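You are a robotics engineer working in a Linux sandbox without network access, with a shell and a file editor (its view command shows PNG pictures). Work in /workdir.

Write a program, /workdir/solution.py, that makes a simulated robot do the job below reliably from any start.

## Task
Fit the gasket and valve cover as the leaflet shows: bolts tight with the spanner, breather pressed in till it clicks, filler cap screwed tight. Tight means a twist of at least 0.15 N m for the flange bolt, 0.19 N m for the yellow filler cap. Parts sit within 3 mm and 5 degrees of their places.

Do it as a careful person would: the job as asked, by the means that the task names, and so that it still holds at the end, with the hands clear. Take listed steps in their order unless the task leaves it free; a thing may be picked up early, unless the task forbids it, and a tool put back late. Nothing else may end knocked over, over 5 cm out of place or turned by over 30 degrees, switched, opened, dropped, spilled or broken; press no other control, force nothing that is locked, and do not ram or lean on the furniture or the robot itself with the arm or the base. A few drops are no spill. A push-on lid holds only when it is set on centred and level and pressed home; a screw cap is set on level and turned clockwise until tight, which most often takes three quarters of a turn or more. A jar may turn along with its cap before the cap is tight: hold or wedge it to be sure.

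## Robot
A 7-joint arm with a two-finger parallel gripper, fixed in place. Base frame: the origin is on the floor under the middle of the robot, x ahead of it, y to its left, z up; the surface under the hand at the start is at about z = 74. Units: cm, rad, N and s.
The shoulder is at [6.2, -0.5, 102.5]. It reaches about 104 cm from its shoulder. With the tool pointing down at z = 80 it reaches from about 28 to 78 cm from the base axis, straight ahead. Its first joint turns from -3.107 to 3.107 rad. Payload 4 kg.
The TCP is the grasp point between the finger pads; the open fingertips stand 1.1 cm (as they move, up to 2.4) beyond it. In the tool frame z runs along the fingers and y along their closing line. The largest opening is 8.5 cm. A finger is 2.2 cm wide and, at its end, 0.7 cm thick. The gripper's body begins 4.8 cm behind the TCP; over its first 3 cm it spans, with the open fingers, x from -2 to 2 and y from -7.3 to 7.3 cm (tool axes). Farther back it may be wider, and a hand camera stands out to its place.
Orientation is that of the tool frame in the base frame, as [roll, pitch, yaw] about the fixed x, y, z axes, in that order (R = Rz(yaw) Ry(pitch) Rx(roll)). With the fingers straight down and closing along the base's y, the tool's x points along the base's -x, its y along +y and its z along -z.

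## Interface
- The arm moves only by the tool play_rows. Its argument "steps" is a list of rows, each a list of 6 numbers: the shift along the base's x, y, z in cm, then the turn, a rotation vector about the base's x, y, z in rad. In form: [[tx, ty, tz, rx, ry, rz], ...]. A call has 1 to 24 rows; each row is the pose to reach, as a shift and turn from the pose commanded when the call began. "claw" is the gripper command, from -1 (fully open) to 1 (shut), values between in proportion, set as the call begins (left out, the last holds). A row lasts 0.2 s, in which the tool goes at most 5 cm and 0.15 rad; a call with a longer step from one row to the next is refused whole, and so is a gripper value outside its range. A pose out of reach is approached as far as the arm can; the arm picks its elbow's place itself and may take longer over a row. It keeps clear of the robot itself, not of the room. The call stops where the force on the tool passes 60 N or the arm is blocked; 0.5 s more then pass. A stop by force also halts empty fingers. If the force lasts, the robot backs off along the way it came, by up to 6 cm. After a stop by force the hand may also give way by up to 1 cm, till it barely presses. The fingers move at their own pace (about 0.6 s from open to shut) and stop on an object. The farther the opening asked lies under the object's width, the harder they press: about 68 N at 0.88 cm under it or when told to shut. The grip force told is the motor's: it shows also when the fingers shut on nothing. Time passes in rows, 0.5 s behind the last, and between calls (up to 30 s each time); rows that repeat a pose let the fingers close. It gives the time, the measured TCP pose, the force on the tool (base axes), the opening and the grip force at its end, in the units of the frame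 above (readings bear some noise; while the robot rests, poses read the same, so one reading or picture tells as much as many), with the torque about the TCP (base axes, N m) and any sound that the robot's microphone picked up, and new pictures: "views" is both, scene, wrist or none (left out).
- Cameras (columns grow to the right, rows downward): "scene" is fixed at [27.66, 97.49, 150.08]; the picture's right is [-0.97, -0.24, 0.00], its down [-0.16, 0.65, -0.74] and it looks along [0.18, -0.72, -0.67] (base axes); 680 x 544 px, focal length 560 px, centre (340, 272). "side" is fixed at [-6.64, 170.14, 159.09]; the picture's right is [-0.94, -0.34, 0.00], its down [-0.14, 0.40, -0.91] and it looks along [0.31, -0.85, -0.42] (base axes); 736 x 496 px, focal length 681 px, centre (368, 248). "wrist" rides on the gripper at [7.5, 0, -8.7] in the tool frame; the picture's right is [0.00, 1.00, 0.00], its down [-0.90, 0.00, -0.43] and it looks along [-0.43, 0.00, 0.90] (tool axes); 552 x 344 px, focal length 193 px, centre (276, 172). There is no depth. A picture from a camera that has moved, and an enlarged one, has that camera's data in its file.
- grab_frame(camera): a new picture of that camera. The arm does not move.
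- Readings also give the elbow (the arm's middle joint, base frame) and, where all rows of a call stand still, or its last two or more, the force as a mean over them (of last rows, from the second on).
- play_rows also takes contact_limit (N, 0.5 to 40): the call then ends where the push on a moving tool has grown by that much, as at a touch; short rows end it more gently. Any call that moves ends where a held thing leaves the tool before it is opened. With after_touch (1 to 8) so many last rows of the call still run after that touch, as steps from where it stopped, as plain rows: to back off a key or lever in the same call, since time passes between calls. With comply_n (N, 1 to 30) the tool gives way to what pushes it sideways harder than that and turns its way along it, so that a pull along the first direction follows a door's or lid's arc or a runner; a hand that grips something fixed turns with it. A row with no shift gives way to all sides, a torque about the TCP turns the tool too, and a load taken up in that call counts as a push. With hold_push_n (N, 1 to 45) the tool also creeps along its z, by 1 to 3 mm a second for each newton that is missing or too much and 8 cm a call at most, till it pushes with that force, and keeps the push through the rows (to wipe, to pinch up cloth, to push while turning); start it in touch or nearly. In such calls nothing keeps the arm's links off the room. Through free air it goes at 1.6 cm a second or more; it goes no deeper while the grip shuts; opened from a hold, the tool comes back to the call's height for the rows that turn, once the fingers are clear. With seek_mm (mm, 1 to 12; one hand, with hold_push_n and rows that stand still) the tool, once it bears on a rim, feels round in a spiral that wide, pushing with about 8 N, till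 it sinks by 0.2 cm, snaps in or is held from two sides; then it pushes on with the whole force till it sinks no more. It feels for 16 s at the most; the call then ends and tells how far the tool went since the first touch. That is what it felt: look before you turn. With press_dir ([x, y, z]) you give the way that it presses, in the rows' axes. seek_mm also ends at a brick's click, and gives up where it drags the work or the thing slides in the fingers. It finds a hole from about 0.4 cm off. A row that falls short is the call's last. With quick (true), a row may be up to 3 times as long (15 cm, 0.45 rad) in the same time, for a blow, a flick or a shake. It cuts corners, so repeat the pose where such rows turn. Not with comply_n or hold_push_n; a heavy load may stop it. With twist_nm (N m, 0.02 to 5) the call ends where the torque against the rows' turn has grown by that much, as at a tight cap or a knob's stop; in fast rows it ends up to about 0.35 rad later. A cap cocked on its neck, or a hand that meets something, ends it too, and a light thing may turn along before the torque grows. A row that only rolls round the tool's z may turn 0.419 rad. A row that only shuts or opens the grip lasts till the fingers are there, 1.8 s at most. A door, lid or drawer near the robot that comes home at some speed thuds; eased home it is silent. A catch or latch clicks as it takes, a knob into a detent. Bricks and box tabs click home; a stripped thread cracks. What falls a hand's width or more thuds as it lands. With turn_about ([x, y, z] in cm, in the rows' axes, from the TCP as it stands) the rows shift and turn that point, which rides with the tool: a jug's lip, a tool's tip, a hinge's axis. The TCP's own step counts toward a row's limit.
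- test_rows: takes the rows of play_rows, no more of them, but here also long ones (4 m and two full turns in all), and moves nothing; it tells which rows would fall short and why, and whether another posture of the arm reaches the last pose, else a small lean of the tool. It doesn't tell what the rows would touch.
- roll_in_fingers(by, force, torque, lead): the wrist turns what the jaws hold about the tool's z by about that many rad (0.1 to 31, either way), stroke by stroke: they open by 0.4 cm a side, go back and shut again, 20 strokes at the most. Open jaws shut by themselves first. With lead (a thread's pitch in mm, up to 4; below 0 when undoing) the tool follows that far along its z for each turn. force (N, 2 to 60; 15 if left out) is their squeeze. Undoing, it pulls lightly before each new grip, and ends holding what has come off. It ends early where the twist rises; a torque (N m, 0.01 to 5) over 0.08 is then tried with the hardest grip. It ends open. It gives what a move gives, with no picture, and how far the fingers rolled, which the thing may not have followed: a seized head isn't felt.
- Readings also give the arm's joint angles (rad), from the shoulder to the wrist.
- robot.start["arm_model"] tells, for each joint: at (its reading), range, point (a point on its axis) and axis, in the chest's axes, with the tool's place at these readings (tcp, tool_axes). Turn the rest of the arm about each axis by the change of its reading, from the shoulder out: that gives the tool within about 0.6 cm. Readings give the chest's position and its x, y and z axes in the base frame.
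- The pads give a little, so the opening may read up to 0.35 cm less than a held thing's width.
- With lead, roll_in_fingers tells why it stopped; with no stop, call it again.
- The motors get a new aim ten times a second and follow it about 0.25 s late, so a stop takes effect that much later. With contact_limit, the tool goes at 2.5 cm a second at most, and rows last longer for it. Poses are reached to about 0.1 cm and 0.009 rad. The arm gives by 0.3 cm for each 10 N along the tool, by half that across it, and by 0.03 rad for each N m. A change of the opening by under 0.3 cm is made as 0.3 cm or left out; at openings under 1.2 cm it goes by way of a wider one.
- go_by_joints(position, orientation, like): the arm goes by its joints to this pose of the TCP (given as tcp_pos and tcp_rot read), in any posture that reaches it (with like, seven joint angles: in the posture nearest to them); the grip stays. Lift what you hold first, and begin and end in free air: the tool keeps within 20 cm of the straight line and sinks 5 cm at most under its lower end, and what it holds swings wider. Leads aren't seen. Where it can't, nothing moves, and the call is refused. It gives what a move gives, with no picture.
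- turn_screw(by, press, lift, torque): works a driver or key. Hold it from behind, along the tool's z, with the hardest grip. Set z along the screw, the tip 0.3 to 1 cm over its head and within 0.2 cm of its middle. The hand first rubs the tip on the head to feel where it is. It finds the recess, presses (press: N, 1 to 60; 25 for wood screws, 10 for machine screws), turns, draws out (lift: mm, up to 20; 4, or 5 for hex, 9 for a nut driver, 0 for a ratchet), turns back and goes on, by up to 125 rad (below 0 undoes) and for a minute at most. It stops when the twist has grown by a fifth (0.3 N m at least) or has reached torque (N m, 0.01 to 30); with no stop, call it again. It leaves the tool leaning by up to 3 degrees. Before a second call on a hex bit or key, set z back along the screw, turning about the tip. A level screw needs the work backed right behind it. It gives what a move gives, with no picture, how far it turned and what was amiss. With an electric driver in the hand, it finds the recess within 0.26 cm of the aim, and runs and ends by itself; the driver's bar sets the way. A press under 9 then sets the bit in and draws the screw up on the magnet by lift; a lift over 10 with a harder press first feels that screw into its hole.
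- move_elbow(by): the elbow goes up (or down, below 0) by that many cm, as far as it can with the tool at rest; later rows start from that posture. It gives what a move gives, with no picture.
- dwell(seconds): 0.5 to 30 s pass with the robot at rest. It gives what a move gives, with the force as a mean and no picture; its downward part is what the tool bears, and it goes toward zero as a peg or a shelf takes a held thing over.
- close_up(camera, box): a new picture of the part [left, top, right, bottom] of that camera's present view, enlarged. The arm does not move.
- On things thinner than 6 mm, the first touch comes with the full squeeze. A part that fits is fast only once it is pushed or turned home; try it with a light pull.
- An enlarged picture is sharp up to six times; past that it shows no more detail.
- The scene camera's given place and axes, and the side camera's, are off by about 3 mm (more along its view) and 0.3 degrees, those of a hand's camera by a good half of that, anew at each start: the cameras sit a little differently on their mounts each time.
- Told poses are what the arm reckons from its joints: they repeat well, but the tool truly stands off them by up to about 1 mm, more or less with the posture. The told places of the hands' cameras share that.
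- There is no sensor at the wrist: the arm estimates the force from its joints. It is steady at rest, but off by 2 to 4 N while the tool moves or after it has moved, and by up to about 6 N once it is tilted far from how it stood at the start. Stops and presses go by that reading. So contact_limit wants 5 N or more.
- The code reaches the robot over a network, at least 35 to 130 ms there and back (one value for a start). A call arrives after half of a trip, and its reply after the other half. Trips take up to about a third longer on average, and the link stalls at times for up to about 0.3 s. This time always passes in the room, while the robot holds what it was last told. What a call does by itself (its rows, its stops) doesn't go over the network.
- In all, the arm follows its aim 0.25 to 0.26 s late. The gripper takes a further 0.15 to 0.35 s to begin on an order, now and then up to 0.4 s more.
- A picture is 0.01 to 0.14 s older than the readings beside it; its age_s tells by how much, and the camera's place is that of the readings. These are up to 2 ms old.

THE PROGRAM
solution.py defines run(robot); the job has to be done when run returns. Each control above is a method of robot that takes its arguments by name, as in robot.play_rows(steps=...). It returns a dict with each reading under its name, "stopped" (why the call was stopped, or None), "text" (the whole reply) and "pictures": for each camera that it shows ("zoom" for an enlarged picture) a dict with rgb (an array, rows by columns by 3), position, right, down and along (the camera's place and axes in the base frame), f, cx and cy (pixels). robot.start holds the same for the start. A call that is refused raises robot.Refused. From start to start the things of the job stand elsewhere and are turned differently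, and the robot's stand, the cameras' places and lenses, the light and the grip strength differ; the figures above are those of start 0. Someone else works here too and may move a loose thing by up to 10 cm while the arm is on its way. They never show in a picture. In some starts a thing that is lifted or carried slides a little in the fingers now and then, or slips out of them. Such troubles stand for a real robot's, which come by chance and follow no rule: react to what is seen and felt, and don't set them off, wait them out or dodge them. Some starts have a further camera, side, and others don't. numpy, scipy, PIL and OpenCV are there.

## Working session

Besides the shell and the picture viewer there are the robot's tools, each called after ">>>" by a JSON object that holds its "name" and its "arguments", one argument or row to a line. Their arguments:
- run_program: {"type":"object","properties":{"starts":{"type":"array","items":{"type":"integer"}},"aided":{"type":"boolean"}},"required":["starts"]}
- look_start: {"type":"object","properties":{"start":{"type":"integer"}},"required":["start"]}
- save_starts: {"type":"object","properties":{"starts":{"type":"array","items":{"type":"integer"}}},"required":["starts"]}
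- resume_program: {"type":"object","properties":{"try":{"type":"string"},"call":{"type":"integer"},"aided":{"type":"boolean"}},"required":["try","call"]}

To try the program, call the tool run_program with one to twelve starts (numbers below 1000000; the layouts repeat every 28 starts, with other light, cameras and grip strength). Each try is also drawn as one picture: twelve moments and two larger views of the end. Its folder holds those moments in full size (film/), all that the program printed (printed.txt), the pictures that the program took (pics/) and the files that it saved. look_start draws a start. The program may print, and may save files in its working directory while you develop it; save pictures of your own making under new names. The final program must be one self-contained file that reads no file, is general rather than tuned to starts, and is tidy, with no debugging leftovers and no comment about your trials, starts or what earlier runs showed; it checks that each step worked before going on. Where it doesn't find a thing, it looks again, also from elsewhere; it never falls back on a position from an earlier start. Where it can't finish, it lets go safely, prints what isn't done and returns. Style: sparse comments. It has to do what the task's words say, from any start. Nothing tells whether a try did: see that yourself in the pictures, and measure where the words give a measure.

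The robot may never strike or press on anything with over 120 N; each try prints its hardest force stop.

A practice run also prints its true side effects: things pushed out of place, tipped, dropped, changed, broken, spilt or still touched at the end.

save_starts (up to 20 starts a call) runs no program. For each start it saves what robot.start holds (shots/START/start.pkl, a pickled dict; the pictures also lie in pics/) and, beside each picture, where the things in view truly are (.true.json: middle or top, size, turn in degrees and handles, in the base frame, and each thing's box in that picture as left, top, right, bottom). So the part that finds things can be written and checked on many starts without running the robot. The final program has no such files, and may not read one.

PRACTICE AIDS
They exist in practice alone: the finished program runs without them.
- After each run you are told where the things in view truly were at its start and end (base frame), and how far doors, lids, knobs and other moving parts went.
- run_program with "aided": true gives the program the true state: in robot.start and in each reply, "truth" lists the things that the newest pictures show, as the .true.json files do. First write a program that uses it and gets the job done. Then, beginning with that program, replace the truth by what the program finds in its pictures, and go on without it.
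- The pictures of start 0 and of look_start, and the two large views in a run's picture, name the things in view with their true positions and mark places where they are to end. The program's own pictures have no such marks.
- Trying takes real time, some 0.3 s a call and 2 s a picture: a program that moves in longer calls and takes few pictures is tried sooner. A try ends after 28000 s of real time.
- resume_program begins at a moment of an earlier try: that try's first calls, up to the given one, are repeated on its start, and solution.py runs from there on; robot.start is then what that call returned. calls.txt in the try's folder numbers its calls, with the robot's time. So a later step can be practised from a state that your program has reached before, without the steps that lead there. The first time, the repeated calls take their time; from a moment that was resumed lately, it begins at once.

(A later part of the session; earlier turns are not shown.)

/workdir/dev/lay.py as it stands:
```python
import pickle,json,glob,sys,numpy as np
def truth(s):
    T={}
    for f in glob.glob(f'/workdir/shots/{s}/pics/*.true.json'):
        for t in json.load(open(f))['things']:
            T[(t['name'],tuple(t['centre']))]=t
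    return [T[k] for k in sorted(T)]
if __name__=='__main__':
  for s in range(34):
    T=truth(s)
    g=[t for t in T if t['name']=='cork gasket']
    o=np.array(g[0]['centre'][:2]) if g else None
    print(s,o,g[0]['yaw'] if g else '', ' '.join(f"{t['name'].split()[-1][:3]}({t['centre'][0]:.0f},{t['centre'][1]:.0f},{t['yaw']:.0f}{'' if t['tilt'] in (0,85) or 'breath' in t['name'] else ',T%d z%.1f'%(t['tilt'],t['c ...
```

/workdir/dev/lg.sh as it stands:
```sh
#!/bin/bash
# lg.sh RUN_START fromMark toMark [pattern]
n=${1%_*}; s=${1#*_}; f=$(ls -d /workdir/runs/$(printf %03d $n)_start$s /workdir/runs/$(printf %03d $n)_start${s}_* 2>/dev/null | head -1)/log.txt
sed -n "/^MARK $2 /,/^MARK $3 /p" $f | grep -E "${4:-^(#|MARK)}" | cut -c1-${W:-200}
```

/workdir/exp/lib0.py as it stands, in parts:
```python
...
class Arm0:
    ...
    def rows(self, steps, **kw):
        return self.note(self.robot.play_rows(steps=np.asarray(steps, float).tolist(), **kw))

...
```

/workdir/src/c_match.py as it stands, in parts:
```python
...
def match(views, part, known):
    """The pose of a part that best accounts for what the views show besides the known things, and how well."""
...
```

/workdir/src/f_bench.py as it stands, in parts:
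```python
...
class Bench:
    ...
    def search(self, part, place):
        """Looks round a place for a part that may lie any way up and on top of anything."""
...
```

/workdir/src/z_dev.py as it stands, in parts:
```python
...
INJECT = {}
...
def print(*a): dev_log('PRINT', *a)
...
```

```bash
cd /workdir && W=420 dev/lg.sh 27_19 5 6 'run_down|stand_over' | sed 's/ q \[.*//' | tail -12; echo; W=420 dev/lg.sh 27_19 7r 8 'run_down|stand_over' | sed 's/ q \[.*//' | head -12
```

```text
187 528.9 play {'claw': 0.48} [77.09, -5.15, 90.0] [3.141, -1.072, 1.307] F [-0.3, 0.6, -0.3] T [0.16, -0.04, 0.03] o 2.2 0.0  ['mean force: [-0.4, 0.53, -0.29]'] grip/stand_over
192 538.6 play {'contact_limit': 10} [78.24, -0.59, 88.75] [3.112, -0.049, 0.513] F [1.0, -0.8, 1.2] T [0.11, 0.31, -0.02] o 2.2 0.0   settle/run_down
193 540.2 play {'claw': 0.86} [78.23, -0.6, 88.74] [3.112, -0.051, 0.508] F [0.6, -0.6, 1.3] T [0.03, 0.33, -0.13] o 1.04 48.9  ['mean force: [0.89, -0.63, 1.48]'] grip/run_down
194 541.9 play {'claw': 0.48} [78.23, -0.6, 88.74] [3.112, -0.051, 0.517] F [0.9, -0.7, 1.4] T [0.02, 0.36, -0.02] o 2.2 0.1  ['mean force: [0.88, -0.6, 1.43]'] grip/run_down
195 552.7 roll {'by': 1.05, 'force': 7, 'torque': 0.06, 'lead': 1.0} [78.21, -0.62, 88.74] [3.119, -0.053, 0.468] F [1.1, 0.5, 1.6] T [-0.26, 0.33, 0.04] o 1.55 0.1 the twist at the wrist rose to the torque asked for ['mean force: [1.02, 0.61, 1.58]', 'fingers rolled: 0.035', 'strokes: 2', 'stopped: the twist at the wrist rose to the torque asked for'] run_down/fit_bolt
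196 553.7 play {} [78.21, -0.59, 88.78] [3.107, -0.049, 0.515] F [0.8, 0.5, 1.1] T [-0.28, 0.06, 0.03] o 1.55 0.0   settle/run_down
197 564.5 roll {'by': 1.05, 'force': 7, 'torque': 0.06, 'lead': 1.0} [78.2, -0.61, 88.76] [3.114, -0.053, 0.464] F [1.1, 0.3, 0.6] T [0.03, 0.2, -0.06] o 1.55 0.1 the twist at the wrist rose to the torque asked for ['mean force: [1.3, 0.46, 0.57]', 'fingers rolled: 0.035', 'strokes: 2', 'stopped: the twist at the wrist rose to the torque asked for'] run_down/fit_bolt
198 566.1 play {'contact_limit': 25} [78.22, -0.6, 90.74] [3.114, -0.053, 0.464] F [0.5, -0.4, -0.3] T [0.03, 0.0, 0.07] o 1.55 0.1   run_down/fit_bolt
PIC 71 wrist ['run_down', 'fit_bolt', 'f', 'attempt']

283 903.4 play {'claw': 0.48} [75.94, 14.48, 89.96] [3.141, -1.07, -1.044] F [2.1, -0.7, -1.3] T [0.08, -0.03, -0.3] o 2.2 0.0  ['mean force: [2.31, -0.67, -1.23]'] grip/stand_over
288 916.3 play {'contact_limit': 10} [78.12, 10.37, 88.74] [3.105, -0.07, 0.662] F [1.0, -1.0, 0.3] T [0.31, 0.23, -0.11] o 2.2 0.1   settle/run_down
289 917.9 play {'claw': 0.86} [78.14, 10.34, 88.75] [3.103, -0.07, 0.662] F [1.2, -1.6, 0.7] T [0.37, 0.28, -0.09] o 0.99 49.4  ['mean force: [1.25, -1.52, 0.55]'] grip/run_down
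290 919.6 play {'claw': 0.48} [78.14, 10.34, 88.74] [3.103, -0.07, 0.662] F [1.1, -1.3, 0.6] T [0.38, 0.27, -0.09] o 2.16 0.0  ['mean force: [1.11, -1.37, 0.64]'] grip/run_down
291 927.5 roll {'by': 1.05, 'force': 7, 'torque': 0.06, 'lead': 1.0} [78.1, 10.49, 88.72] [-3.105, -0.073, -0.384] F [1.5, -0.2, 0.9] T [0.12, 0.28, 0.05] o 1.55 0.1  ['mean force: [1.54, -0.09, 0.84]', 'fingers rolled: 1.047', 'strokes: 1'] run_down/fit_bolt
292 930.0 play {} [78.2, 10.32, 88.66] [3.109, -0.066, 0.663] F [1.4, 0.2, 0.9] T [-0.02, 0.2, 0.07] o 1.55 0.0   settle/run_down
293 936.7 roll {'by': 1.05, 'force': 7, 'torque': 0.06, 'lead': 1.0} [78.13, 10.46, 88.74] [-3.103, -0.068, -0.389] F [1.3, -0.6, -0.2] T [0.21, 0.07, 0.06] o 1.55 0.0  ['mean force: [1.47, -0.53, 0.04]', 'fingers rolled: 1.047', 'strokes: 1'] run_down/fit_bolt
294 939.2 play {} [78.18, 10.37, 88.69] [3.101, -0.065, 0.67] F [0.7, -0.9, -0.3] T [0.01, 0.17, 0.06] o 1.55 0.0   settle/run_down
295 946.8 roll {'by': 1.05, 'force': 7, 'torque': 0.06, 'lead': 1.0} [78.16, 10.46, 88.68] [-3.109, -0.07, -0.384] F [1.9, -0.4, 0.5] T [0.09, 0.19, 0.02] o 1.55 0.1  ['mean force: [1.79, -0.54, 0.39]', 'fingers rolled: 1.047', 'strokes: 1'] run_down/fit_bolt
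296 949.2 play {} [78.21, 10.37, 88.7] [3.108, -0.066, 0.663] F [1.5, 0.6, -0.5] T [-0.05, 0.19, 0.04] o 1.55 0.0   settle/run_down
297 956.0 roll {'by': 1.05, 'force': 7, 'torque': 0.06, 'lead': 1.0} [78.18, 10.41, 88.66] [-3.105, -0.066, -0.382] F [-0.1, -1.8, 0.9] T [0.27, 0.1, -0.01] o 1.55 0.0  ['mean force: [-0.25, -1.76, 0.97]', 'fingers rolled: 1.047', 'strokes: 1'] run_down/fit_bolt
298 958.4 play {} [78.16, 10.35, 88.65] [3.108, -0.072, 0.66] F [0.7, -1.3, 1.5] T [0.38, 0.23, 0.07] o 1.55 0.1   settle/run_down
```

```bash
cd /workdir && W=200 dev/lg.sh 27_19 9 10 '^(MARK|# (stroke|felt|TROUBLE|hex|engage))' | head -50; cat runs/027_start19/*.txt | grep -i -E 'bolt' | grep -v '^#' | grep -v MARK | grep -v "^{" | grep -v '^PIC' | grep -v '^[0-9]' | cut -c1-300 | head
```

```text
MARK 9 447 tighten bolt 2 cpu 61
# hex [0.16, -0.16, 0.85] [144.53, 144.68]
# engage 0 [-0.84, -0.02, 0.09] [1.9, 1.0, -0.7]
# engage 0.2 [-0.81, 0.06, 0.13] [17.0, -3.3, -0.7]
# engage -0.3 [-0.81, 0.03, 0.13] [17.2, -4.0, -0.6]
# engage 0.4 [-0.79, 0.03, 0.12] [16.0, -3.9, 0.3]
# felt 0.83
# hex [0.17, -0.15, 0.83] [144.25, 144.34]
# engage 0 [-0.88, -0.09, 0.02] [3.7, -0.4, 1.0]
# engage 0.2 [-0.79, 0.08, 0.11] [17.7, -4.5, -0.1]
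# engage -0.3 [-0.78, 0.13, 0.13] [17.1, -4.2, 2.1]
# engage 0.4 [-0.76, 0.09, 0.17] [16.6, -4.9, 0.3]
# felt 0.79
# hex [0.22, -0.14, 0.79] [144.79, 144.61]
# engage 0 [-0.78, -0.0, 0.09] [2.7, -0.5, -0.6]
# engage 0.2 [-0.75, 0.02, 0.17] [3.0, 0.0, -1.1]
# engage -0.3 [-0.76, 0.06, 0.28] [15.2, -4.3, -1.7]
# engage 0.4 [-0.74, 0.04, 0.46] [14.9, -4.6, 0.2]
# felt 0.81
# hex [0.21, -0.16, 0.81] [144.02, 144.48]
# engage 0 [-0.81, 0.01, 0.11] [2.3, -0.1, 0.0]
# engage 0.2 [-0.78, 0.03, 0.17] [14.9, -5.5, -0.1]
# engage -0.3 [-0.77, 0.03, 0.18] [15.0, -4.9, 0.2]
# engage 0.4 [-0.78, 0.04, 0.19] [15.5, -6.0, 0.8]
# felt 0.84
# hex [0.19, -0.31, 0.84] [136.9, 139.77]
# engage 0 [-0.87, -0.06, -0.01] [2.8, 0.6, -0.9]
# engage 0.2 [-0.72, -0.03, 0.06] [14.0, -3.7, -1.4]
# engage -0.3 [-0.71, -0.03, 0.09] [14.6, -3.2, 0.3]
# engage 0.4 [-0.7, -0.05, 0.14] [14.9, -3.6, -0.5]
# felt 0.67
# hex [0.21, -0.19, 0.67] [144.12, 144.01]
# engage 0 [-0.84, -0.09, 0.05] [3.2, 0.6, 0.5]
# engage 0.2 [-0.76, 0.08, 0.16] [16.7, -2.6, 0.3]
# engage -0.3 [-0.75, 0.07, 0.12] [4.8, 1.0, -0.1]
# engage 0.4 [-0.75, 0.06, 0.19] [17.1, -3.8, -1.0]
# TROUBLE tighten bolt 2 the spanner's jaws are not seen before the bolt
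MARK 9r 606 tighten bolt 2 cpu 65
# hex [0.14, -0.11, 0.67] [144.58, 144.73]
# engage 0 [-0.88, -0.01, 0.1] [2.6, 0.1, -0.1]
# engage 0.2 [-0.8, 0.01, 0.18] [15.4, -4.3, 0.4]
# engage -0.3 [-0.81, -0.0, 0.22] [14.7, -4.6, 0.9]
# engage 0.4 [-0.82, -0.0, 0.26] [14.6, -5.0, 1.5]
# felt 0.83
# hex [0.18, -0.1, 0.83] [144.45, 144.47]
# engage 0 [-0.85, -0.09, 0.05] [2.5, 0.3, 0.2]
# engage 0.2 [-0.78, 0.04, 0.15] [15.8, -3.1, 1.7]
# engage -0.3 [-0.76, 0.06, 0.18] [16.5, -3.4, 1.7]
# engage 0.4 [-0.78, 0.02, 0.15] [3.0, -0.4, 0.0]
# felt 0.91
bolt ([61.0, 2.0], 0.7, 0.92) ([56.0, -10.0], 0.65, 0.87) ([65.0, -2.0], 0.2, 0.65) ([59.0, 31.0], 0.63, 0.83) ([61.0, 2.0], 0.64, 0.88) ([56.0, -10.0], 0.73, 1.0) ([72.0, 25.0], 0.58, 0.93) ([59.0, 31.0], 0.7, 0.94) ([72.0, 25.0], 0.43, 0.89) ([72.0, 25.0], 0.63, 0.84)
PRINT put in bolt 4: the bolt is no longer where it was
PRINT tighten bolt 2: the spanner's jaws are not seen before the bolt
PRINT tighten bolt 2: the spanner's jaws are not seen before the bolt
PRINT tighten bolt 2: the bolt did not come tight
PRINT tighten bolt 2: the bolt did not come tight
PRINT tighten bolt 2: the spanner's jaws are not seen before the bolt
PRINT tighten bolt 2: the spanner's jaws are not seen before the bolt
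PRINT tighten bolt 2: the bolt did not come tight
PRINT tighten bolt 2: the spanner's jaws are not seen before the bolt
```

```bash
cd /workdir && for s in 9 4 28 42 44 46 49 35 50; do echo == $s; grep -E '^# (TROUBLE|INJECT|END)' runs/027_start$s/log.txt | cut -c3-90 | uniq -c | tr '\n' ';' | tr -s ' '; echo; done; grep -h -E '^# (top press|pressed)' runs/027_start9/log.txt | cut -c1-200;  grep -h -E '^# felt' runs/027_start9/log.txt | tr '\n' ' '
```

```text
== 9
 1 TROUBLE put in bolt 2 the bolt slipped out of the fingers; 1 TROUBLE put in bolt 4 the bolt does not stand in its hole; 1 TROUBLE put in bolt 4 the bolt slipped out of the fingers; 2 TROUBLE tighten bolt 3 the spanner slipped out of the fingers; 1 TROUBLE put the spanner back the spanner slipped out of the fingers; 1 TROUBLE put the spanner back the spanner was not gripped; 1 TROUBLE put the spanner back the spanner was not found; 1 TROUBLE put the spanner back the spanner was not gripped; 1 TROUBLE put the spanner back the spanner is no longer where it was; 1 TROUBLE screw the filler cap on the filler cap slipped out of the fingers; 1 END FAILED at put the spanner back;
== 4
 1 TROUBLE put in bolt 1 the bolt slipped out of the fingers; 1 TROUBLE put in bolt 2 the bolt cannot be reached; 8 TROUBLE put in bolt 4 the bolt cannot be reached; 1 END FAILED at put in bolt 4;
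== 28
 1 INJECT bolt 0.58; 1 TROUBLE put in bolt 2 the bolt slipped out of the fingers; 1 INJECT spanner 1; 1 TROUBLE tighten bolt 2 the spanner slipped out of the fingers; 7 TROUBLE tighten bolt 2 the spanner cannot be reached; 1 END FAILED at tighten bolt 2;
== 42
 1 INJECT bolt 0.74; 1 TROUBLE put in bolt 1 the bolt slipped out of the fingers; 1 INJECT bolt 0.36; 1 TROUBLE put in bolt 2 the bolt slipped out of the fingers; 1 TROUBLE put in bolt 2 the bolt cannot be reached; 8 TROUBLE put in bolt 4 the bolt cannot be reached; 1 END FAILED at put in bolt 4;
== 44
 1 TROUBLE lay the gasket the gasket slipped out of the fingers; 1 TROUBLE put in bolt 1 the bolt slipped out of the fingers; 1 INJECT bolt 0.16; 1 TROUBLE put in bolt 2 the bolt slipped out of the fingers; 1 INJECT spanner 0.32; 1 TROUBLE tighten bolt 2 the spanner slipped out of the fingers; 1 TROUBLE tighten bolt 2 the spanner was not found; 1 TROUBLE tighten bolt 2 the spanner cannot be reached; 2 TROUBLE tighten bolt 2 the arm was stopped on its way: out of reach; 1 END FAILED at tighten bolt 2;
== 46
 1 INJECT bolt 0.36; 1 TROUBLE put in bolt 4 the bolt slipped out of the fingers; 1 INJECT spanner 0.58; 1 TROUBLE tighten bolt 1 the spanner slipped out of the fingers; 1 INJECT breather 1; 1 TROUBLE press the breather in the breather slipped out of the fingers; 1 INJECT filler cap 0.24; 1 TROUBLE screw the filler cap on the filler cap slipped out of the fingers; 2 TROUBLE screw the filler cap on the filler cap was not found; 1 END FAILED at screw the filler cap on;
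== 49
 1 TROUBLE put in bolt 4 the bolt slipped out of the fingers; 1 INJECT bolt 0.63; 1 TROUBLE put in bolt 4 the bolt slipped out of the fingers; 2 TROUBLE put in bolt 4 the bolt was not gripped; 1 TROUBLE tighten bolt 1 the spanner was not gripped; 1 END DONE;
== 35
 1 INJECT gasket 0.45; 1 TROUBLE lay the gasket the gasket slipped out of the fingers; 1 END DONE;
== 50
 1 INJECT bolt 1; 1 TROUBLE put in bolt 1 the bolt slipped out of the fingers; 1 END DONE;
# pressed  snap 13.4 [([71.9, 6.4, 87.2], 180.0, 0)]
# pressed  36.0 [([72.0, 6.4, 87.2], 180.0, 1)]
# top press 0.04
# felt 0.87 # felt 0.75 # felt 0.81 # felt 0.78 # felt 0.92 # felt 0.98 # felt 0.85 # felt 0.84 # felt 0.81 # felt 0.78 
```

```bash
cd /workdir && python3 dev/pv.py 27_4 L3 27_42 L3 27_28 L3 -c 3 -k 0.9; for s in 4 42 28 44 9; do grep -E '^# (aside|rest)' runs/027_start$s/log.txt | tail -2; done
```

```text
# rest 0.42 bol(0,-1,0;85)
# aside bolt 24 False [-10.18, -1.42, 0.55]
# rest 0.16 bol(-1,1,0;85)
# aside bolt 24 False [13.03, 5.09, 0.66]
# rest 0.11 spa(0,0,-2;0)
# aside spanner 4 False [18.24, -4.17, 0.48]
# rest 1.56 spa(286,3,112;0)
# aside spanner 4 False [-26.37, -15.06, 0.34]
# rest 0.12 fil(0,0,0;0)
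# rest 0.2 fil(1,0,0;0)
```

View /workdir/dev/v.png

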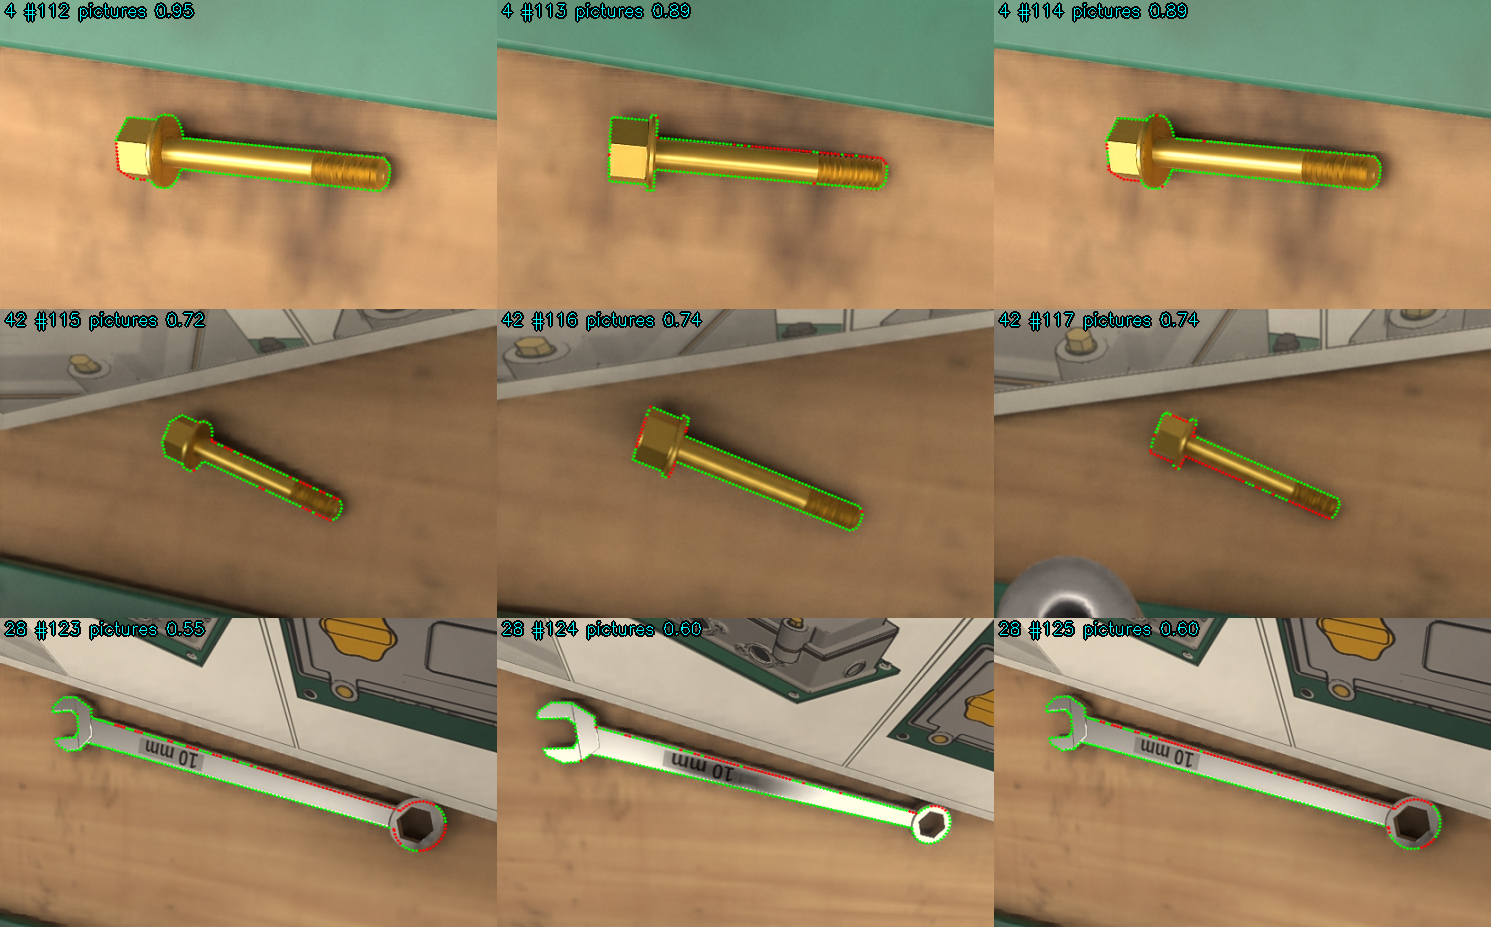

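```bash
cd /workdir && cat dev/mc.py; cat dev/u.py | head -40; W=170 dev/lg.sh 27_44 9r 10 '^(MARK|# (search|measure|rest|TROUBLE|aside|grasp|refused))' | head -70
```

```text
import sys; ARG=sys.argv[1:]
__name__='x';exec(open('/workdir/dev/mock.py').read())
part=dict(bolt=bolt,breather=breather,cap=cap)[ARG[0]];rng=np.random.default_rng(0);res=[];t0=time.time()
while time.time()-t0<float(ARG[1]):
    n=int(rng.integers(28));j=make(n);b=j.bench
    sp=b.loose[spanner];b.loose={p:[] for p in PARTS};b.loose[spanner]=sp;b.fitted[cover]=[j.seat(cover)];ob=b.obstacles()
    for _ in range(10):
        t=b.top*flat([rng.uniform(-24,8),rng.uniform(-18,45),-TABLE],rng.uniform(0,7))*part.rests[0]
        P=t(part.skin);P[:,2]=np.maximum(P[:,2],TABLE+.35);g=Boxes([(b.top,lo,hi) for lo,hi in FIXTURES[1:]]).gaps(np.column_stack([P,0*P[:,0]])).min()
        if g<0: continue
        if g>3: res.append((g,1));continue
        ok=any(ease(t*h.tool,ob,(h.width,h.gape),clearance=-.12) for h in HOLDS[part]);res.append((g,ok))
        if not ok and g>.3: r=b.top.inv()*t;_print(n,r.p[:2].round(1),round(np.degrees(r.yaw)),round(g,2),end=' | ')
res=np.array(res);_print('\n',part.name,len(HOLDS[part]),[(lo,int(((res[:,0]>=lo)&(res[:,0]<hi)).sum()),round(res[(res[:,0]>=lo)&(res[:,0]<hi),1].mean(),2)) for lo,hi in ((0,.3),(.3,.6),(.6,1),(1,2),(2,3),(3,99))])
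import sys,pickle,glob,json,os
sys.path.insert(0,'/workdir/dev')
exec(open('/workdir/src/a_base.py').read())
from mont import mont
np.set_printoptions(precision=3,suppress=True,linewidth=170)
def rundir(n):
    return sorted(glob.glob('/workdir/runs/%03d_*'%n))[0] if isinstance(n,int) else '/workdir/runs/'+n
def load(run,name):
    f=glob.glob(rundir(run)+f'/**/{name}.pkl',recursive=True)[0]
    d=pickle.load(open(f,'rb'));v=View(d['pic']);v.tool=Pose(d['p'],d['R']);v.truth=d.get('truth');v.d=d;return v
def grid(v,frame,half,step,tick=1):
    im,_=v.plan(frame,half,step);im=im.copy()
    h,w=im.shape[:2]
    o=im.copy()
    for k in np.arange(-int(half[0]/tick),int(half[0]/tick)+1)*tick:
        x=int(round(w//2+k/step));cv2.line(o,(x,0),(x,h),(0,255,255),1);cv2.putText(im,'%g'%k,(x+2,12),0,.4,(0,255,255),1)
    for k in np.arange(-int(half[1]/tick),int(half[1]/tick)+1)*tick:
        y=int(round(h//2+k/step));cv2.line(o,(0,y),(w,y),(0,255,255),1);cv2.putText(im,'%g'%k,(2,y-2),0,.4,(0,255,255),1)
    return cv2.addWeighted(im,.8,o,.2,0)
def show(ims,cols=2,path='/workdir/dev/v.png'): mont(ims,cols,path)
def tri(obs):
    A=np.zeros((3,3));b=np.zeros(3)
    for v,uv in obs:
        d=v.ray(np.array(uv,float));M=np.eye(3)-np.outer(d,d);A+=M;b+=M@v.pose.p
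    P=np.linalg.solve(A,b)
    return P,[np.round(v.project(P)-uv,1) for v,uv in obs]
from lay import truth
def start(s): return pickle.load(open(f'/workdir/shots/{s}/start.pkl','rb'))
def true_head(s):
    g=[t for t in truth(s%28) if t['name']=='cork gasket'][0]
    yaw=np.radians(round((g['yaw']+90)/45)*45)
    c=np.array(g['centre']);
    if s%28==15: c=np.array([66,-10.5,0])
    return flat(flat([c[0],c[1],81.8],yaw)([1,30.5,0]),yaw)
TOP=lambda p,a=0: Pose(p,rot(Z*a)@np.array([[0,1,0],[1,0,0],[0,0,-1.]]))
def pic(run,n):
    d=pickle.load(open(rundir(run)+'/v%03d.pkl'%n,'rb'));d['pic']['rgb']=cv2.imdecode(d['pic']['rgb'],1)
    v=View(d['pic']);v.pose=Pose(d['cp'],d['cR']);v.tool=Pose(d['p'],d['R']);v.truth=d.get('truth');v.opening=d['opening'];v.who=d['who'];v.number=n;v.camera=d['camera'];return v
def tagged(run,tag):
    return [pic(run,int(l.split()[2])) for l in open(rundir(run)+'/log.txt') if l.startswith('TAG') and l.split()[1] in tag.split()]
MARK 9r 468 tighten bolt 2 cpu 61
# search spanner 3 0.02 <[30.42, 19.5, 74.76] [34.6, 23.6, -107.2]> spa(267,-274,67;0)
# search spanner 3 0.01 <[61.2, 5.33, 76.2] [-1.7, 2.3, 75.1]> spa(0,-7,92;0)
# search spanner 3 0.03 <[54.9, -17.2, 75.52] [38.0, 27.6, -102.9]> spa(27,95,54;0)
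# search spanner 3 0.16 <[30.1, -7.14, 74.06] [0.1, 0.1, -91.7]> spa(290,-25,116;0)
# measure spanner 1 0.34 0.0 spa(287,-30,117;0)
# measure spanner 2 0.34 0.0 spa(291,-27,130;0)
# measure spanner 3 0.39 0.35 spa(292,5,133;0)
# search spanner 3 0.12 <[30.05, -13.19, 74.18] [0.3, -0.3, 92.2]> spa(290,181,116;0)
# measure spanner 1 0.34 0.0 spa(287,184,116;0)
# measure spanner 2 0.18 0.0 spa(286,188,114;0)
# measure spanner 3 0.23 0.19 spa(287,174,118;0)
# search spanner 3 0.11 <[30.12, 9.81, 74.49] [-0.5, -0.5, -92.3]> spa(289,-195,113;0)
# measure spanner 1 0.35 0.0 spa(287,-200,114;0)
# measure spanner 2 0.34 0.0 spa(287,-196,115;0)
# measure spanner 3 0.25 0.22 spa(287,-151,115;0)
# search spanner 3 0.15 <[30.2, 0.34, 74.23] [-0.2, -0.2, -91.3]> spa(289,-100,115;0)
# measure spanner 1 0.35 0.0 spa(286,-104,112;0)
# measure spanner 2 0.34 0.0 spa(288,-104,118;0)
# measure spanner 3 0.33 0.3 spa(287,-105,117;0)
# search spanner 3 0.11 <[30.09, 17.72, 74.03] [0.4, 0.4, -92.5]> spa(289,-274,116;0)
# measure spanner 1 0.34 0.0 spa(288,-282,117;0)
# measure spanner 2 0.34 0.0 spa(288,-283,119;0)
# measure spanner 3 0.25 0.13 spa(288,-233,118;0)
# search spanner 3 0.07 <[24.87, 12.8, 74.26] [-0.1, -0.1, -94.5]> spa(339,-225,115;0)
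# search spanner 3 0.08 <[30.16, -27.86, 74.22] [2.9, 2.7, -92.3]> spa(288,182,110;0)
# search spanner 3 0.05 <[30.17, 32.1, 74.17] [2.0, 1.9, -93.6]> spa(287,-418,112;0)
# search spanner 3 0.13 <[30.26, 12.56, 74.18] [-0.4, -0.4, -90.5]> spa?
# measure spanner 1 0.35 0.0 spa(287,-229,116;0)
# measure spanner 2 0.34 0.0 spa(287,-219,117;0)
# measure spanner 3 0.24 0.2 spa(287,-212,117;0)
# search spanner 3 0.1 <[29.93, 56.82, 74.06] [0.2, -0.2, 91.0]> spa(292,-519,117;0)
# measure spanner 1 0.34 0.0 spa?
# measure spanner 2 0.33 0.0 spa?
# measure spanner 3 0.26 0.11 spa?
# search spanner 3 0.09 <[20.62, 21.32, 74.22] [-0.1, -0.2, -74.4]> spa?
# search spanner 3 0.03 <[61.71, 17.37, 75.98] [-0.1, -1.3, -4.7]> spa(49,-204,99;0)
# search spanner 3 0.09 <[30.07, -33.04, 74.12] [0.1, -0.1, 91.9]> spa?
# search spanner 3 0.09 <[30.25, 35.34, 74.06] [0.0, 0.0, -91.6]> spa(289,-450,116;0)
# search spanner 3 0.13 <[101.25, 38.97, 76.68] [-6.5, -5.4, -100.0]> spa?
# measure spanner 1 0.0 0.0 spa?
# measure spanner 2 0.07 0.0 spa?
# measure spanner 3 0.35 0.43 spa?
# search spanner 3 0.09 <[108.53, 51.74, 74.96] [0.6, -0.6, 89.1]> spa?
# TROUBLE tighten bolt 2 the spanner was not found
MARK 9rr 615 tighten bolt 2 cpu 135
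# search spanner 3 0.01 <[30.49, 25.28, 74.5] [-2.1, 2.0, 93.4]> spa(284,-204,109;0)
# search spanner 3 0.01 <[60.27, 5.37, 80.35] [10.0, -12.1, 78.6]> spa(4,-8,72;0)
# search spanner 3 0.03 <[56.67, -13.83, 80.88] [33.5, 25.7, -100.9]> spa(11,58,5;0)
# search spanner 3 0.16 <[30.03, 7.85, 74.18] [0.4, -0.4, 91.8]> spa(290,-30,116;0)
# measure spanner 1 0.34 0.0 spa(287,-32,116;0)
# measure spanner 2 0.34 0.0 spa(289,-25,121;0)
# measure spanner 3 0.4 0.34 spa(288,5,120;0)
# rest 1.56 spa(286,3,112;0)
# aside spanner 4 False [-26.37, -15.06, 0.34]
MARK stuck 652 tighten bolt 2 cpu 155
# TROUBLE tighten bolt 2 the spanner cannot be reached
MARK 9rrr 653 tighten bolt 2 cpu 155
# measure spanner 1 0.34 0.0 spa(288,4,119;0)
# measure spanner 2 0.33 0.0 spa(289,5,124;0)
# measure spanner 3 0.38 0.34 spa(288,36,120;0)
# search spanner 3 0.17 <[15.73, 0.52, 76.13] [4.4, -4.7, 86.3]> spa(440,43,103;0)
# measure spanner 1 0.0 0.0 spa?
# measure spanner 2 0.0 0.0 spa(440,42,102;0)
# refused it found no way there; nothing moved [0.5, 0.49, -0.02, 2.23, 0.17, 1.13, -1.22] [1.55, 1.18, -0.26, 2.33, 0.4, 1.03, 0.19]
# TROUBLE tighten bolt 2 the arm was stopped on its way: out of reach
MARK 9rrrr 677 tighten bolt 2 cpu 162
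# search spanner 3 0.19 <[15.22, 6.84, 74.53] [0.9, -0.9, 90.1]> spa(441,-20,113;0)
# measure spanner 1 0.26 0.0 spa?
# refused it found no way there; nothing moved [-1.24, 0.51, 0.02, 2.27, -0.12, 1.07, 1.26] [-0.05, 0.58, 0.01, 2.33, 0.0, 1.07, 0.01]
```

```bash
cd /workdir && cat src/c_match.py; W=170 dev/lg.sh 27_44 9r 10 '^PIC' | head -4;  W=170 dev/lg.sh 27_9 12 13 '^(MARK|# (search|measure|rest|TROUBLE|aside|grasp|refused|[0-9]))' | head -24
```

```text
# ---------------------------------------------------------------- matching things in any pose

DICE = np.random.default_rng(1)


def posed(rows, points):
    """The points under each row of shift and turn."""
    return points @ Rotation.from_rotvec(rows[:, 3:]).as_matrix().transpose(0, 2, 1) + rows[:, None, :3]


def breed(score, rows, spread, rounds, kept=30, brood=12):
    """The best rows of shift and turn, after trying ever closer round the better ones."""
    marks = score(rows)
    for shrink in np.geomspace(1, 0.1, rounds):
        order = np.argsort(-marks)[:kept]
        a, b, c = rows[DICE.choice(order, (3, kept * brood))]
        young = a + (b - c) * DICE.random((len(a), 1)) ** 3 + DICE.normal(size=a.shape) * spread * shrink
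        rows, marks = np.vstack([rows[order], young]), np.r_[marks[order], score(young)]
    return rows[np.argsort(-marks)[:kept]]


def skin(pieces, count):
    """Points spread evenly over the outside of the pieces, and the normals there."""
    hulls = [ConvexHull(np.vstack([piece, piece - 1e-3 * Z])) for piece in pieces]
    corners = np.vstack([hull.points[hull.simplices] for hull in hulls])
    area = np.linalg.norm(np.cross(corners[:, 1] - corners[:, 0], corners[:, 2] - corners[:, 0]), axis=1)
    faces = DICE.choice(len(area), 20 * count, p=area / area.sum())
    points = np.einsum("nk,nkc->nc", DICE.dirichlet((1, 1, 1), len(faces)), corners[faces])
    normals = np.vstack([hull.equations[:, :3] for hull in hulls])[faces]
    room = 99.0 * np.all([((points + 0.01 * normals) @ hull.equations[:, :3].T + hull.equations[:, 3]).max(1) > 0
                          for hull in hulls], axis=0)
    chosen = []
    for _ in range(count):
        chosen.append(room.argmax())
        room = np.minimum(room, np.linalg.norm(points - points[chosen[-1]], axis=1))
    return points[chosen], normals[chosen]


class Trace:
    """How much each place in a view speaks for a part, beyond what the known things there account for."""

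    def __init__(self, view, part, known):
        self.view, self.part = view, part
        self.rays = view.ray(np.stack(np.meshgrid(*(np.arange(0, n, 2) for n in view.size)), -1))
        self.depth, which = known.hit(view.pose.p, self.rays)
        cue = cv2.blur(part.cue(view.rgb).astype(np.float32), (3, 3))[::2, ::2]
        usual = np.full(cue.shape, 0.35, np.float32)
        for k in np.unique(which[which != 0]):
            usual[which == k] = max(0.35, np.percentile(cue[which == k], 70))
        fingers = shadow(view, finger_pieces(view.opening, view.tool), 6)[::2, ::2]
        self.signs = (cue - cv2.dilate(usual, np.ones((5, 5)))) * ~fingers

    def score(self, rows):
        points = posed(rows, self.part.skin)
        sight = points - self.view.pose.p
        far, uv = np.linalg.norm(sight, axis=2), self.view.project(points)
        facing = np.abs((posed(rows * [0, 0, 0, 1, 1, 1], self.part.normals) * sight).sum(2)) / far
        shown = self.view.inside(uv) & (far < lookup(self.depth, uv / 2) + 0.5)
        return (sample(self.signs, uv / 2) * facing * shown - ramp(points[..., 2], TABLE, TABLE - 2)).mean(1)

    def seeds(self, count):
        """Rows of shift and turn that put some point of the part where this view speaks for it."""
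        part = self.part
        liking = np.maximum(cv2.blur(self.signs, (3, 3)), 0).ravel() ** 2 * np.isfinite(self.depth.ravel()) + 1e-12
        at = DICE.choice(len(liking), count, p=liking / liking.sum())
        far = np.minimum(self.depth.ravel()[at], 99) - DICE.exponential(0.6 + 0.08 * part.size, count)
        tilt = DICE.normal(size=(count, 2)) * DICE.random((count, 1)) * (0.5 if part.size > 10 else 3)
        turn = Rotation.from_euler("xyz", np.column_stack([tilt, DICE.uniform(0, 2 * np.pi, count)]))
        places = self.view.pose.p + self.rays.reshape(-1, 3)[at] * far[:, None]
        return np.column_stack([places - turn.apply(DICE.choice(part.skin, count)), turn.as_rotvec()])


def match(views, part, known):
    """The pose of a part that best accounts for what the views show besides the known things, and how well."""
    traces = [Trace(view, part, known) for view in views]

    def score(rows):
        return np.mean([trace.score(rows) for trace in traces], 0)

    spread = np.repeat([0.3 + 0.04 * part.size, 0.1 + 1.5 / part.size], 3)
    rows = np.vstack([breed(score, trace.seeds(2500), spread, 8, 20, 10)[:4] for trace in traces * 2])
    best = breed(score, rows, spread / 2, 14)[:1]
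    return score(best)[0], part.plain(nudge(best[0]))


def surface(view, pieces, uv, margin):
    """How far along each ray the nearest of the pieces lies, grown by margin; inf where none does."""
    rays, depth = view.ray(uv), np.full(len(uv), np.inf)
    for piece in pieces:
        planes = ConvexHull(np.vstack([piece + margin * d for d in (X, Y, Z, -X, -Y, -Z)])).equations
        slope = rays @ planes[:, :3].T + 1e-9
        t = -(planes[:, :3] @ view.pose.p + planes[:, 3]) / slope
        enter, leave = np.where(slope < 0, t, 0).max(1), np.where(slope > 0, t, np.inf).min(1)
        depth = np.where(enter < leave, np.minimum(depth, enter + margin), depth)
    return depth


def edge_field(rgb, blur=0.3):
    """Edges as vectors at twice their angle, so that their sign does not count."""
    layers = np.dstack([np.sqrt(rgb + 4.0), 10 * np.log((rgb[..., 1] + 15.0) / (rgb[..., 2] + 15.0))])
    gx, gy = (gaussian_filter(layers, (1, 1, 0), order=o) for o in ((0, 1, 0), (1, 0, 0)))
    tensor = ((gx + 1j * gy) ** 2).sum(2) + 1e-9
    field = 1.3 * tensor / np.sqrt(np.abs(tensor)) / (0.15 + np.sqrt(gaussian_filter(np.abs(tensor), 3)))
    return cv2.GaussianBlur(np.dstack([field.real, field.imag]).astype(np.float32), (0, 0), blur)


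class Likeness:
    """The edges that a held thing showed the hand camera when it was gripped."""

    def __init__(self, view, pieces):
        field = edge_field(view.rgb)
        uv = np.argwhere(shadow(view, pieces, 10) & (np.linalg.norm(field, axis=2) > 0.55))[:, ::-1]
        uv = DICE.permutation(uv)[:2500]
        depth = surface(view, pieces, uv, 0.15)
        keep = depth < surface(view, finger_pieces(view.opening, view.tool), uv, 0.08)
        self.pads = Pose(Z * (fingertip(view.opening) - 0.5))
        self.points = (view.tool * self.pads).inv()(view.pose.p + view.ray(uv[keep]) * depth[keep, None])
        self.edges = field[uv[keep, 1], uv[keep, 0]]

    def slide(self, view):
        """How the thing has moved in the tool's frame since then."""
        frame, loose = view.tool * self.pads, np.array([0.5, 0.04, 0.25, 0.01, 0.2, 0.01])

        def score(field, n, rows):
            seen = sample(field, view.project(frame(posed(rows, self.points[:n]))))
            return (seen * self.edges[:n]).mean((1, 2)) / (1 + 0.01 * ((rows / loose) ** 2).sum(1))

        rough, fine = partial(score, edge_field(view.rgb, 3), 250), partial(score, edge_field(view.rgb), 1200)
        still = np.zeros((1, 6))
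        rows = breed(rough, DICE.normal(size=(3000, 6)) * loose, loose / 6, 5)
        best = breed(fine, np.vstack([rows, still]), loose / 12, 12, 12, 8)[:1]
        ends = frame(posed(np.vstack([still, best]), self.points)) - view.pose.p
        shown = np.linalg.norm(np.cross(unit(ends[0]), ends[1]), axis=1).max()
        self.gain, self.best = shown, best[0]  # DEV
        return self.pads * nudge(best[0] * (shown > 0.13)) * self.pads.inv()
PIC 136 wrist ['search', 'locate', 'take', 'take_spanner']
PIC 137 wrist ['search', 'locate', 'take', 'take_spanner']
PIC 138 wrist ['search', 'locate', 'take', 'take_spanner']
PIC 139 wrist ['search', 'locate', 'take', 'take_spanner']
MARK 12 1060 put the spanner back cpu 123
# refused it found no way there; nothing moved [0.45, 1.18, 0.12, 0.32, 0.53, 1.43, 1.92] [0.02, 0.91, 0.01, 0.86, 0.01, 1.43, 0.54]
# TROUBLE put the spanner back the spanner slipped out of the fingers
MARK 12r 1068 put the spanner back cpu 123
# search spanner 3 0.18 <[60.64, -16.13, 75.29] [-0.8, -1.1, -68.8]> spa(1,1,-1;90)
# measure spanner 1 0.35 0.0 spa(3,2,-2;90)
# measure spanner 2 0.33 0.0 spa(3,2,-3;90)
# measure spanner 3 0.34 0.1 spa(3,2,-2;90)
# search spanner 3 0.15 <[54.76, -1.74, 74.57] [-2.2, 1.5, 112.5]> spa(5,-7,2;90)
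# measure spanner 1 0.34 0.0 spa(8,-12,2;90)
# measure spanner 2 0.34 0.0 spa(8,-10,-3;90)
# measure spanner 3 0.58 0.02 spa(124,97,8;90)
# rest 0.4 spa(122,97,5;90)
# aside spanner 4 True [-26.09, -26.66, 0.48]
# grasp spanner 18 1.11 2.6 <[-7.4, 0.0, 1.98] [180.0, 0.0, 0.0]> hover <[-0.17, 0.38, 0.0] [0.0, 0.0, -0.1]> 0.31
# 1095 2697.1 play {'claw': 1.0} [45.51, -19.26, 76.35] [-3.14, 0.002, 1.585] F [-0.1, -0.4, -0.2] T [0.24, 0.13, -0.11] o 0.0 49.1  ['mean force: [-0.03, -0.41, -0.16]']
# TROUBLE put the spanner back the spanner was not gripped
MARK 12rr 1098 put the spanner back cpu 134
# measure spanner 1 0.34 0.0 spa(126,97,2;90)
# measure spanner 2 0.2 0.0 spa(126,98,16;90)
# measure spanner 3 0.23 0.16 spa(126,75,13;90)
# search spanner 3 0.11 <[43.27, 3.26, 78.52] [7.2, -15.0, 51.1]> spa(192,-70,-15;90)
# measure spanner 1 0.0 0.0 spa(194,-71,-15;90)
# measure spanner 2 0.01 0.0 spa(195,-68,-14;90)
```

```bash
cd /workdir && W=170 dev/lg.sh 27_9 12r 12rr '^PIC' | head -14 | cut -c1-40 | tr '\n' ' '; n=$(W=170 dev/lg.sh 27_9 12r 12rr '^PIC' | head -1 | cut -d' ' -f2); python3 dev/pv.py 27_44 136-138 27_9 $n-$((n+5)) -c 3 -k 0.95
```

```text
PIC 209 wrist ['search', 'locate', 'retu PIC 210 wrist ['search', 'locate', 'retu PIC 211 wrist ['search', 'locate', 'retu PIC 212 wrist ['pictures', 'measure', 's PIC 213 wrist ['pictures', 'measure', 's PIC 214 wrist ['pictures', 'measure', 's PIC 215 wrist ['pictures', 'measure', 's PIC 216 wrist ['pictures', 'measure', 's PIC 217 wrist ['pictures', 'measure', 's PIC 218 wrist ['pictures', 'grasp', 'mov 
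```

View /workdir/dev/v.png

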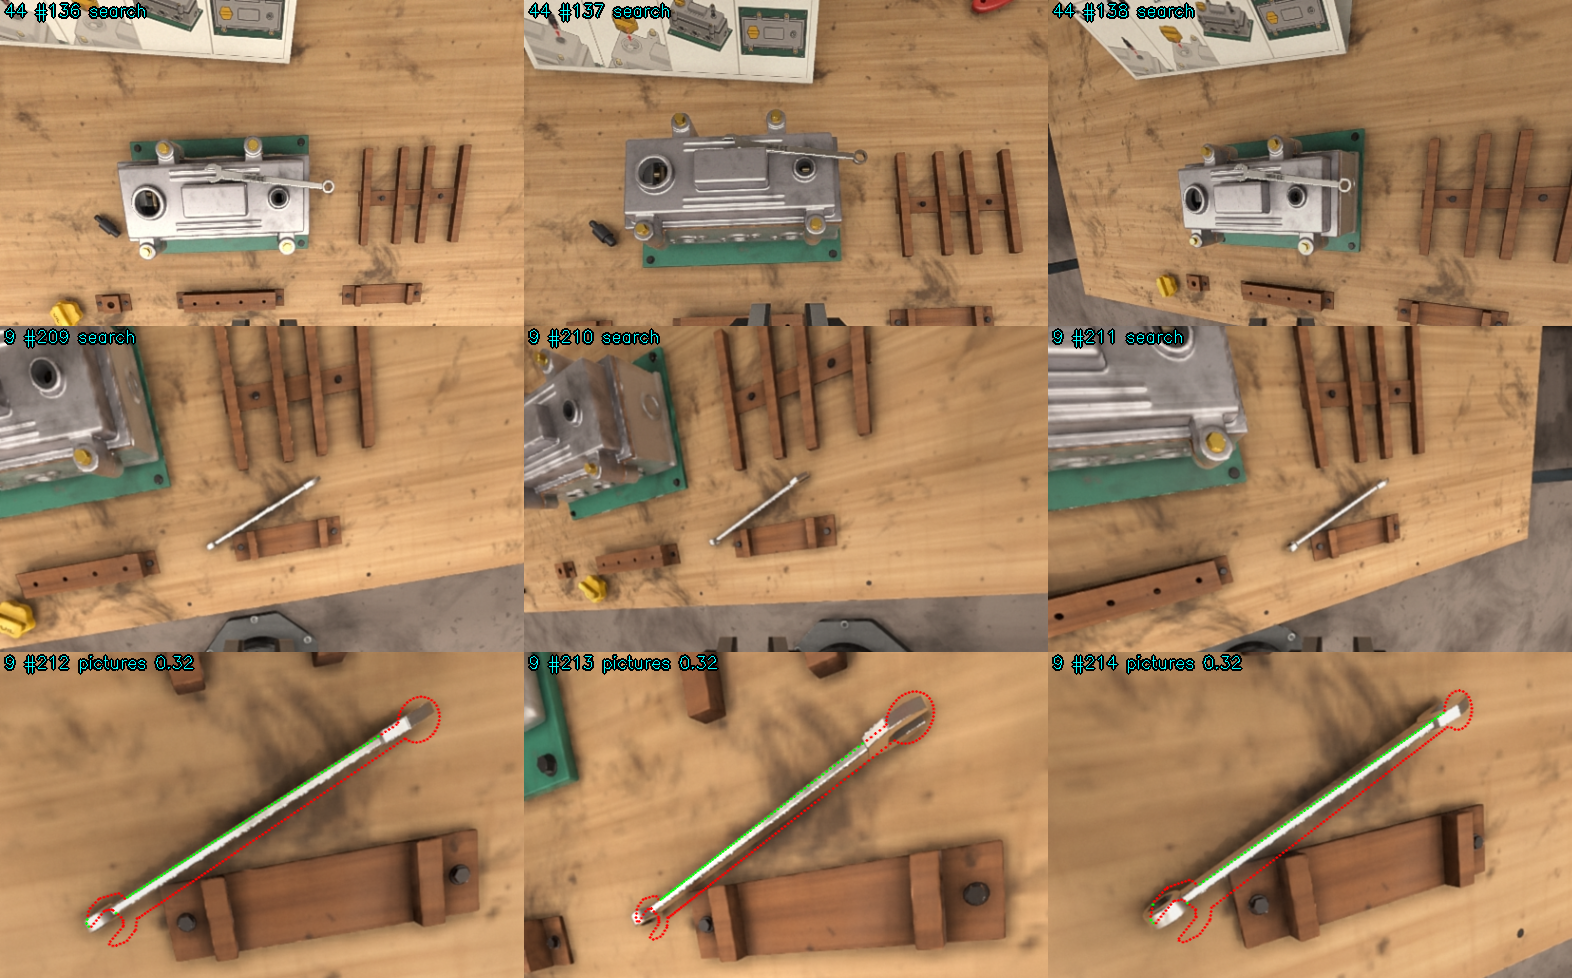

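```bash
cd /workdir && python3 - <<'E'
import glob,re,collections
C=collections.Counter();N=collections.Counter();rows=[]
for f in sorted(glob.glob('runs/0[12]*/log.txt')):
    inj=False;sl=[];mx=0
    for l in open(f):
        if l.startswith('MARK'):
            m=re.match(r'MARK (\d+)',l)
            if m: mx=max(mx,int(m.group(1)))
        if l.startswith('# INJECT'): inj=True
        if l.startswith('# TROUBLE') and 'slipped' in l:
            if not inj: sl.append(re.search(r'the (filler cap|\w+) slipped',l).group(1)[:3])
            inj=False
    if f[5:8]>='022': rows.append('%s:%d %s'%(f[6:-8].replace('start',''),mx,','.join(sl)))
print(' | '.join(rows))
E
```

```text
22_0:13  | 22_1:13 spa | 22_2:13  | 22_25:13 bre,spa | 22_3:13 spa | 22_4:13  | 22_5:13  | 22_6:13 fil,fil | 22_7:13 bol | 22_9:13 spa,spa | 23_9:11  | 24_0:17  | 24_10:17 bol,bre | 24_11:10  | 24_12:19 gas,gas,bol,spa | 24_13:8  | 24_14:19  | 24_16:15  | 24_17:4 bol | 24_2:19  | 24_4:8  | 24_5:10  | 24_8:19 cov,bol,bol | 25_1:3  | 25_15:3  | 25_18:3  | 25_19:3  | 25_20:3  | 25_21:3  | 25_22:3  | 25_23:3  | 25_24:3  | 25_3:3  | 25_6:3  | 25_7:3  | 26_19:14 bol | 26_25:14  | 26_26:14  | 26_27:14 spa | 26_3:14 bol,bol,bol | 26_4:14  | 26_5:14  | 26_9:3  | 27_19:9  | 27_27:2  | 27_28:9  | 27_35:14  | 27_4:7 bol | 27_41:2  | 27_42:7  | 27_44:9 gas,bol | 27_46:14  | 27_49:14 bol | 27_50:14  | 27_9:14 bol,bol,spa,spa,spa,fil
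```

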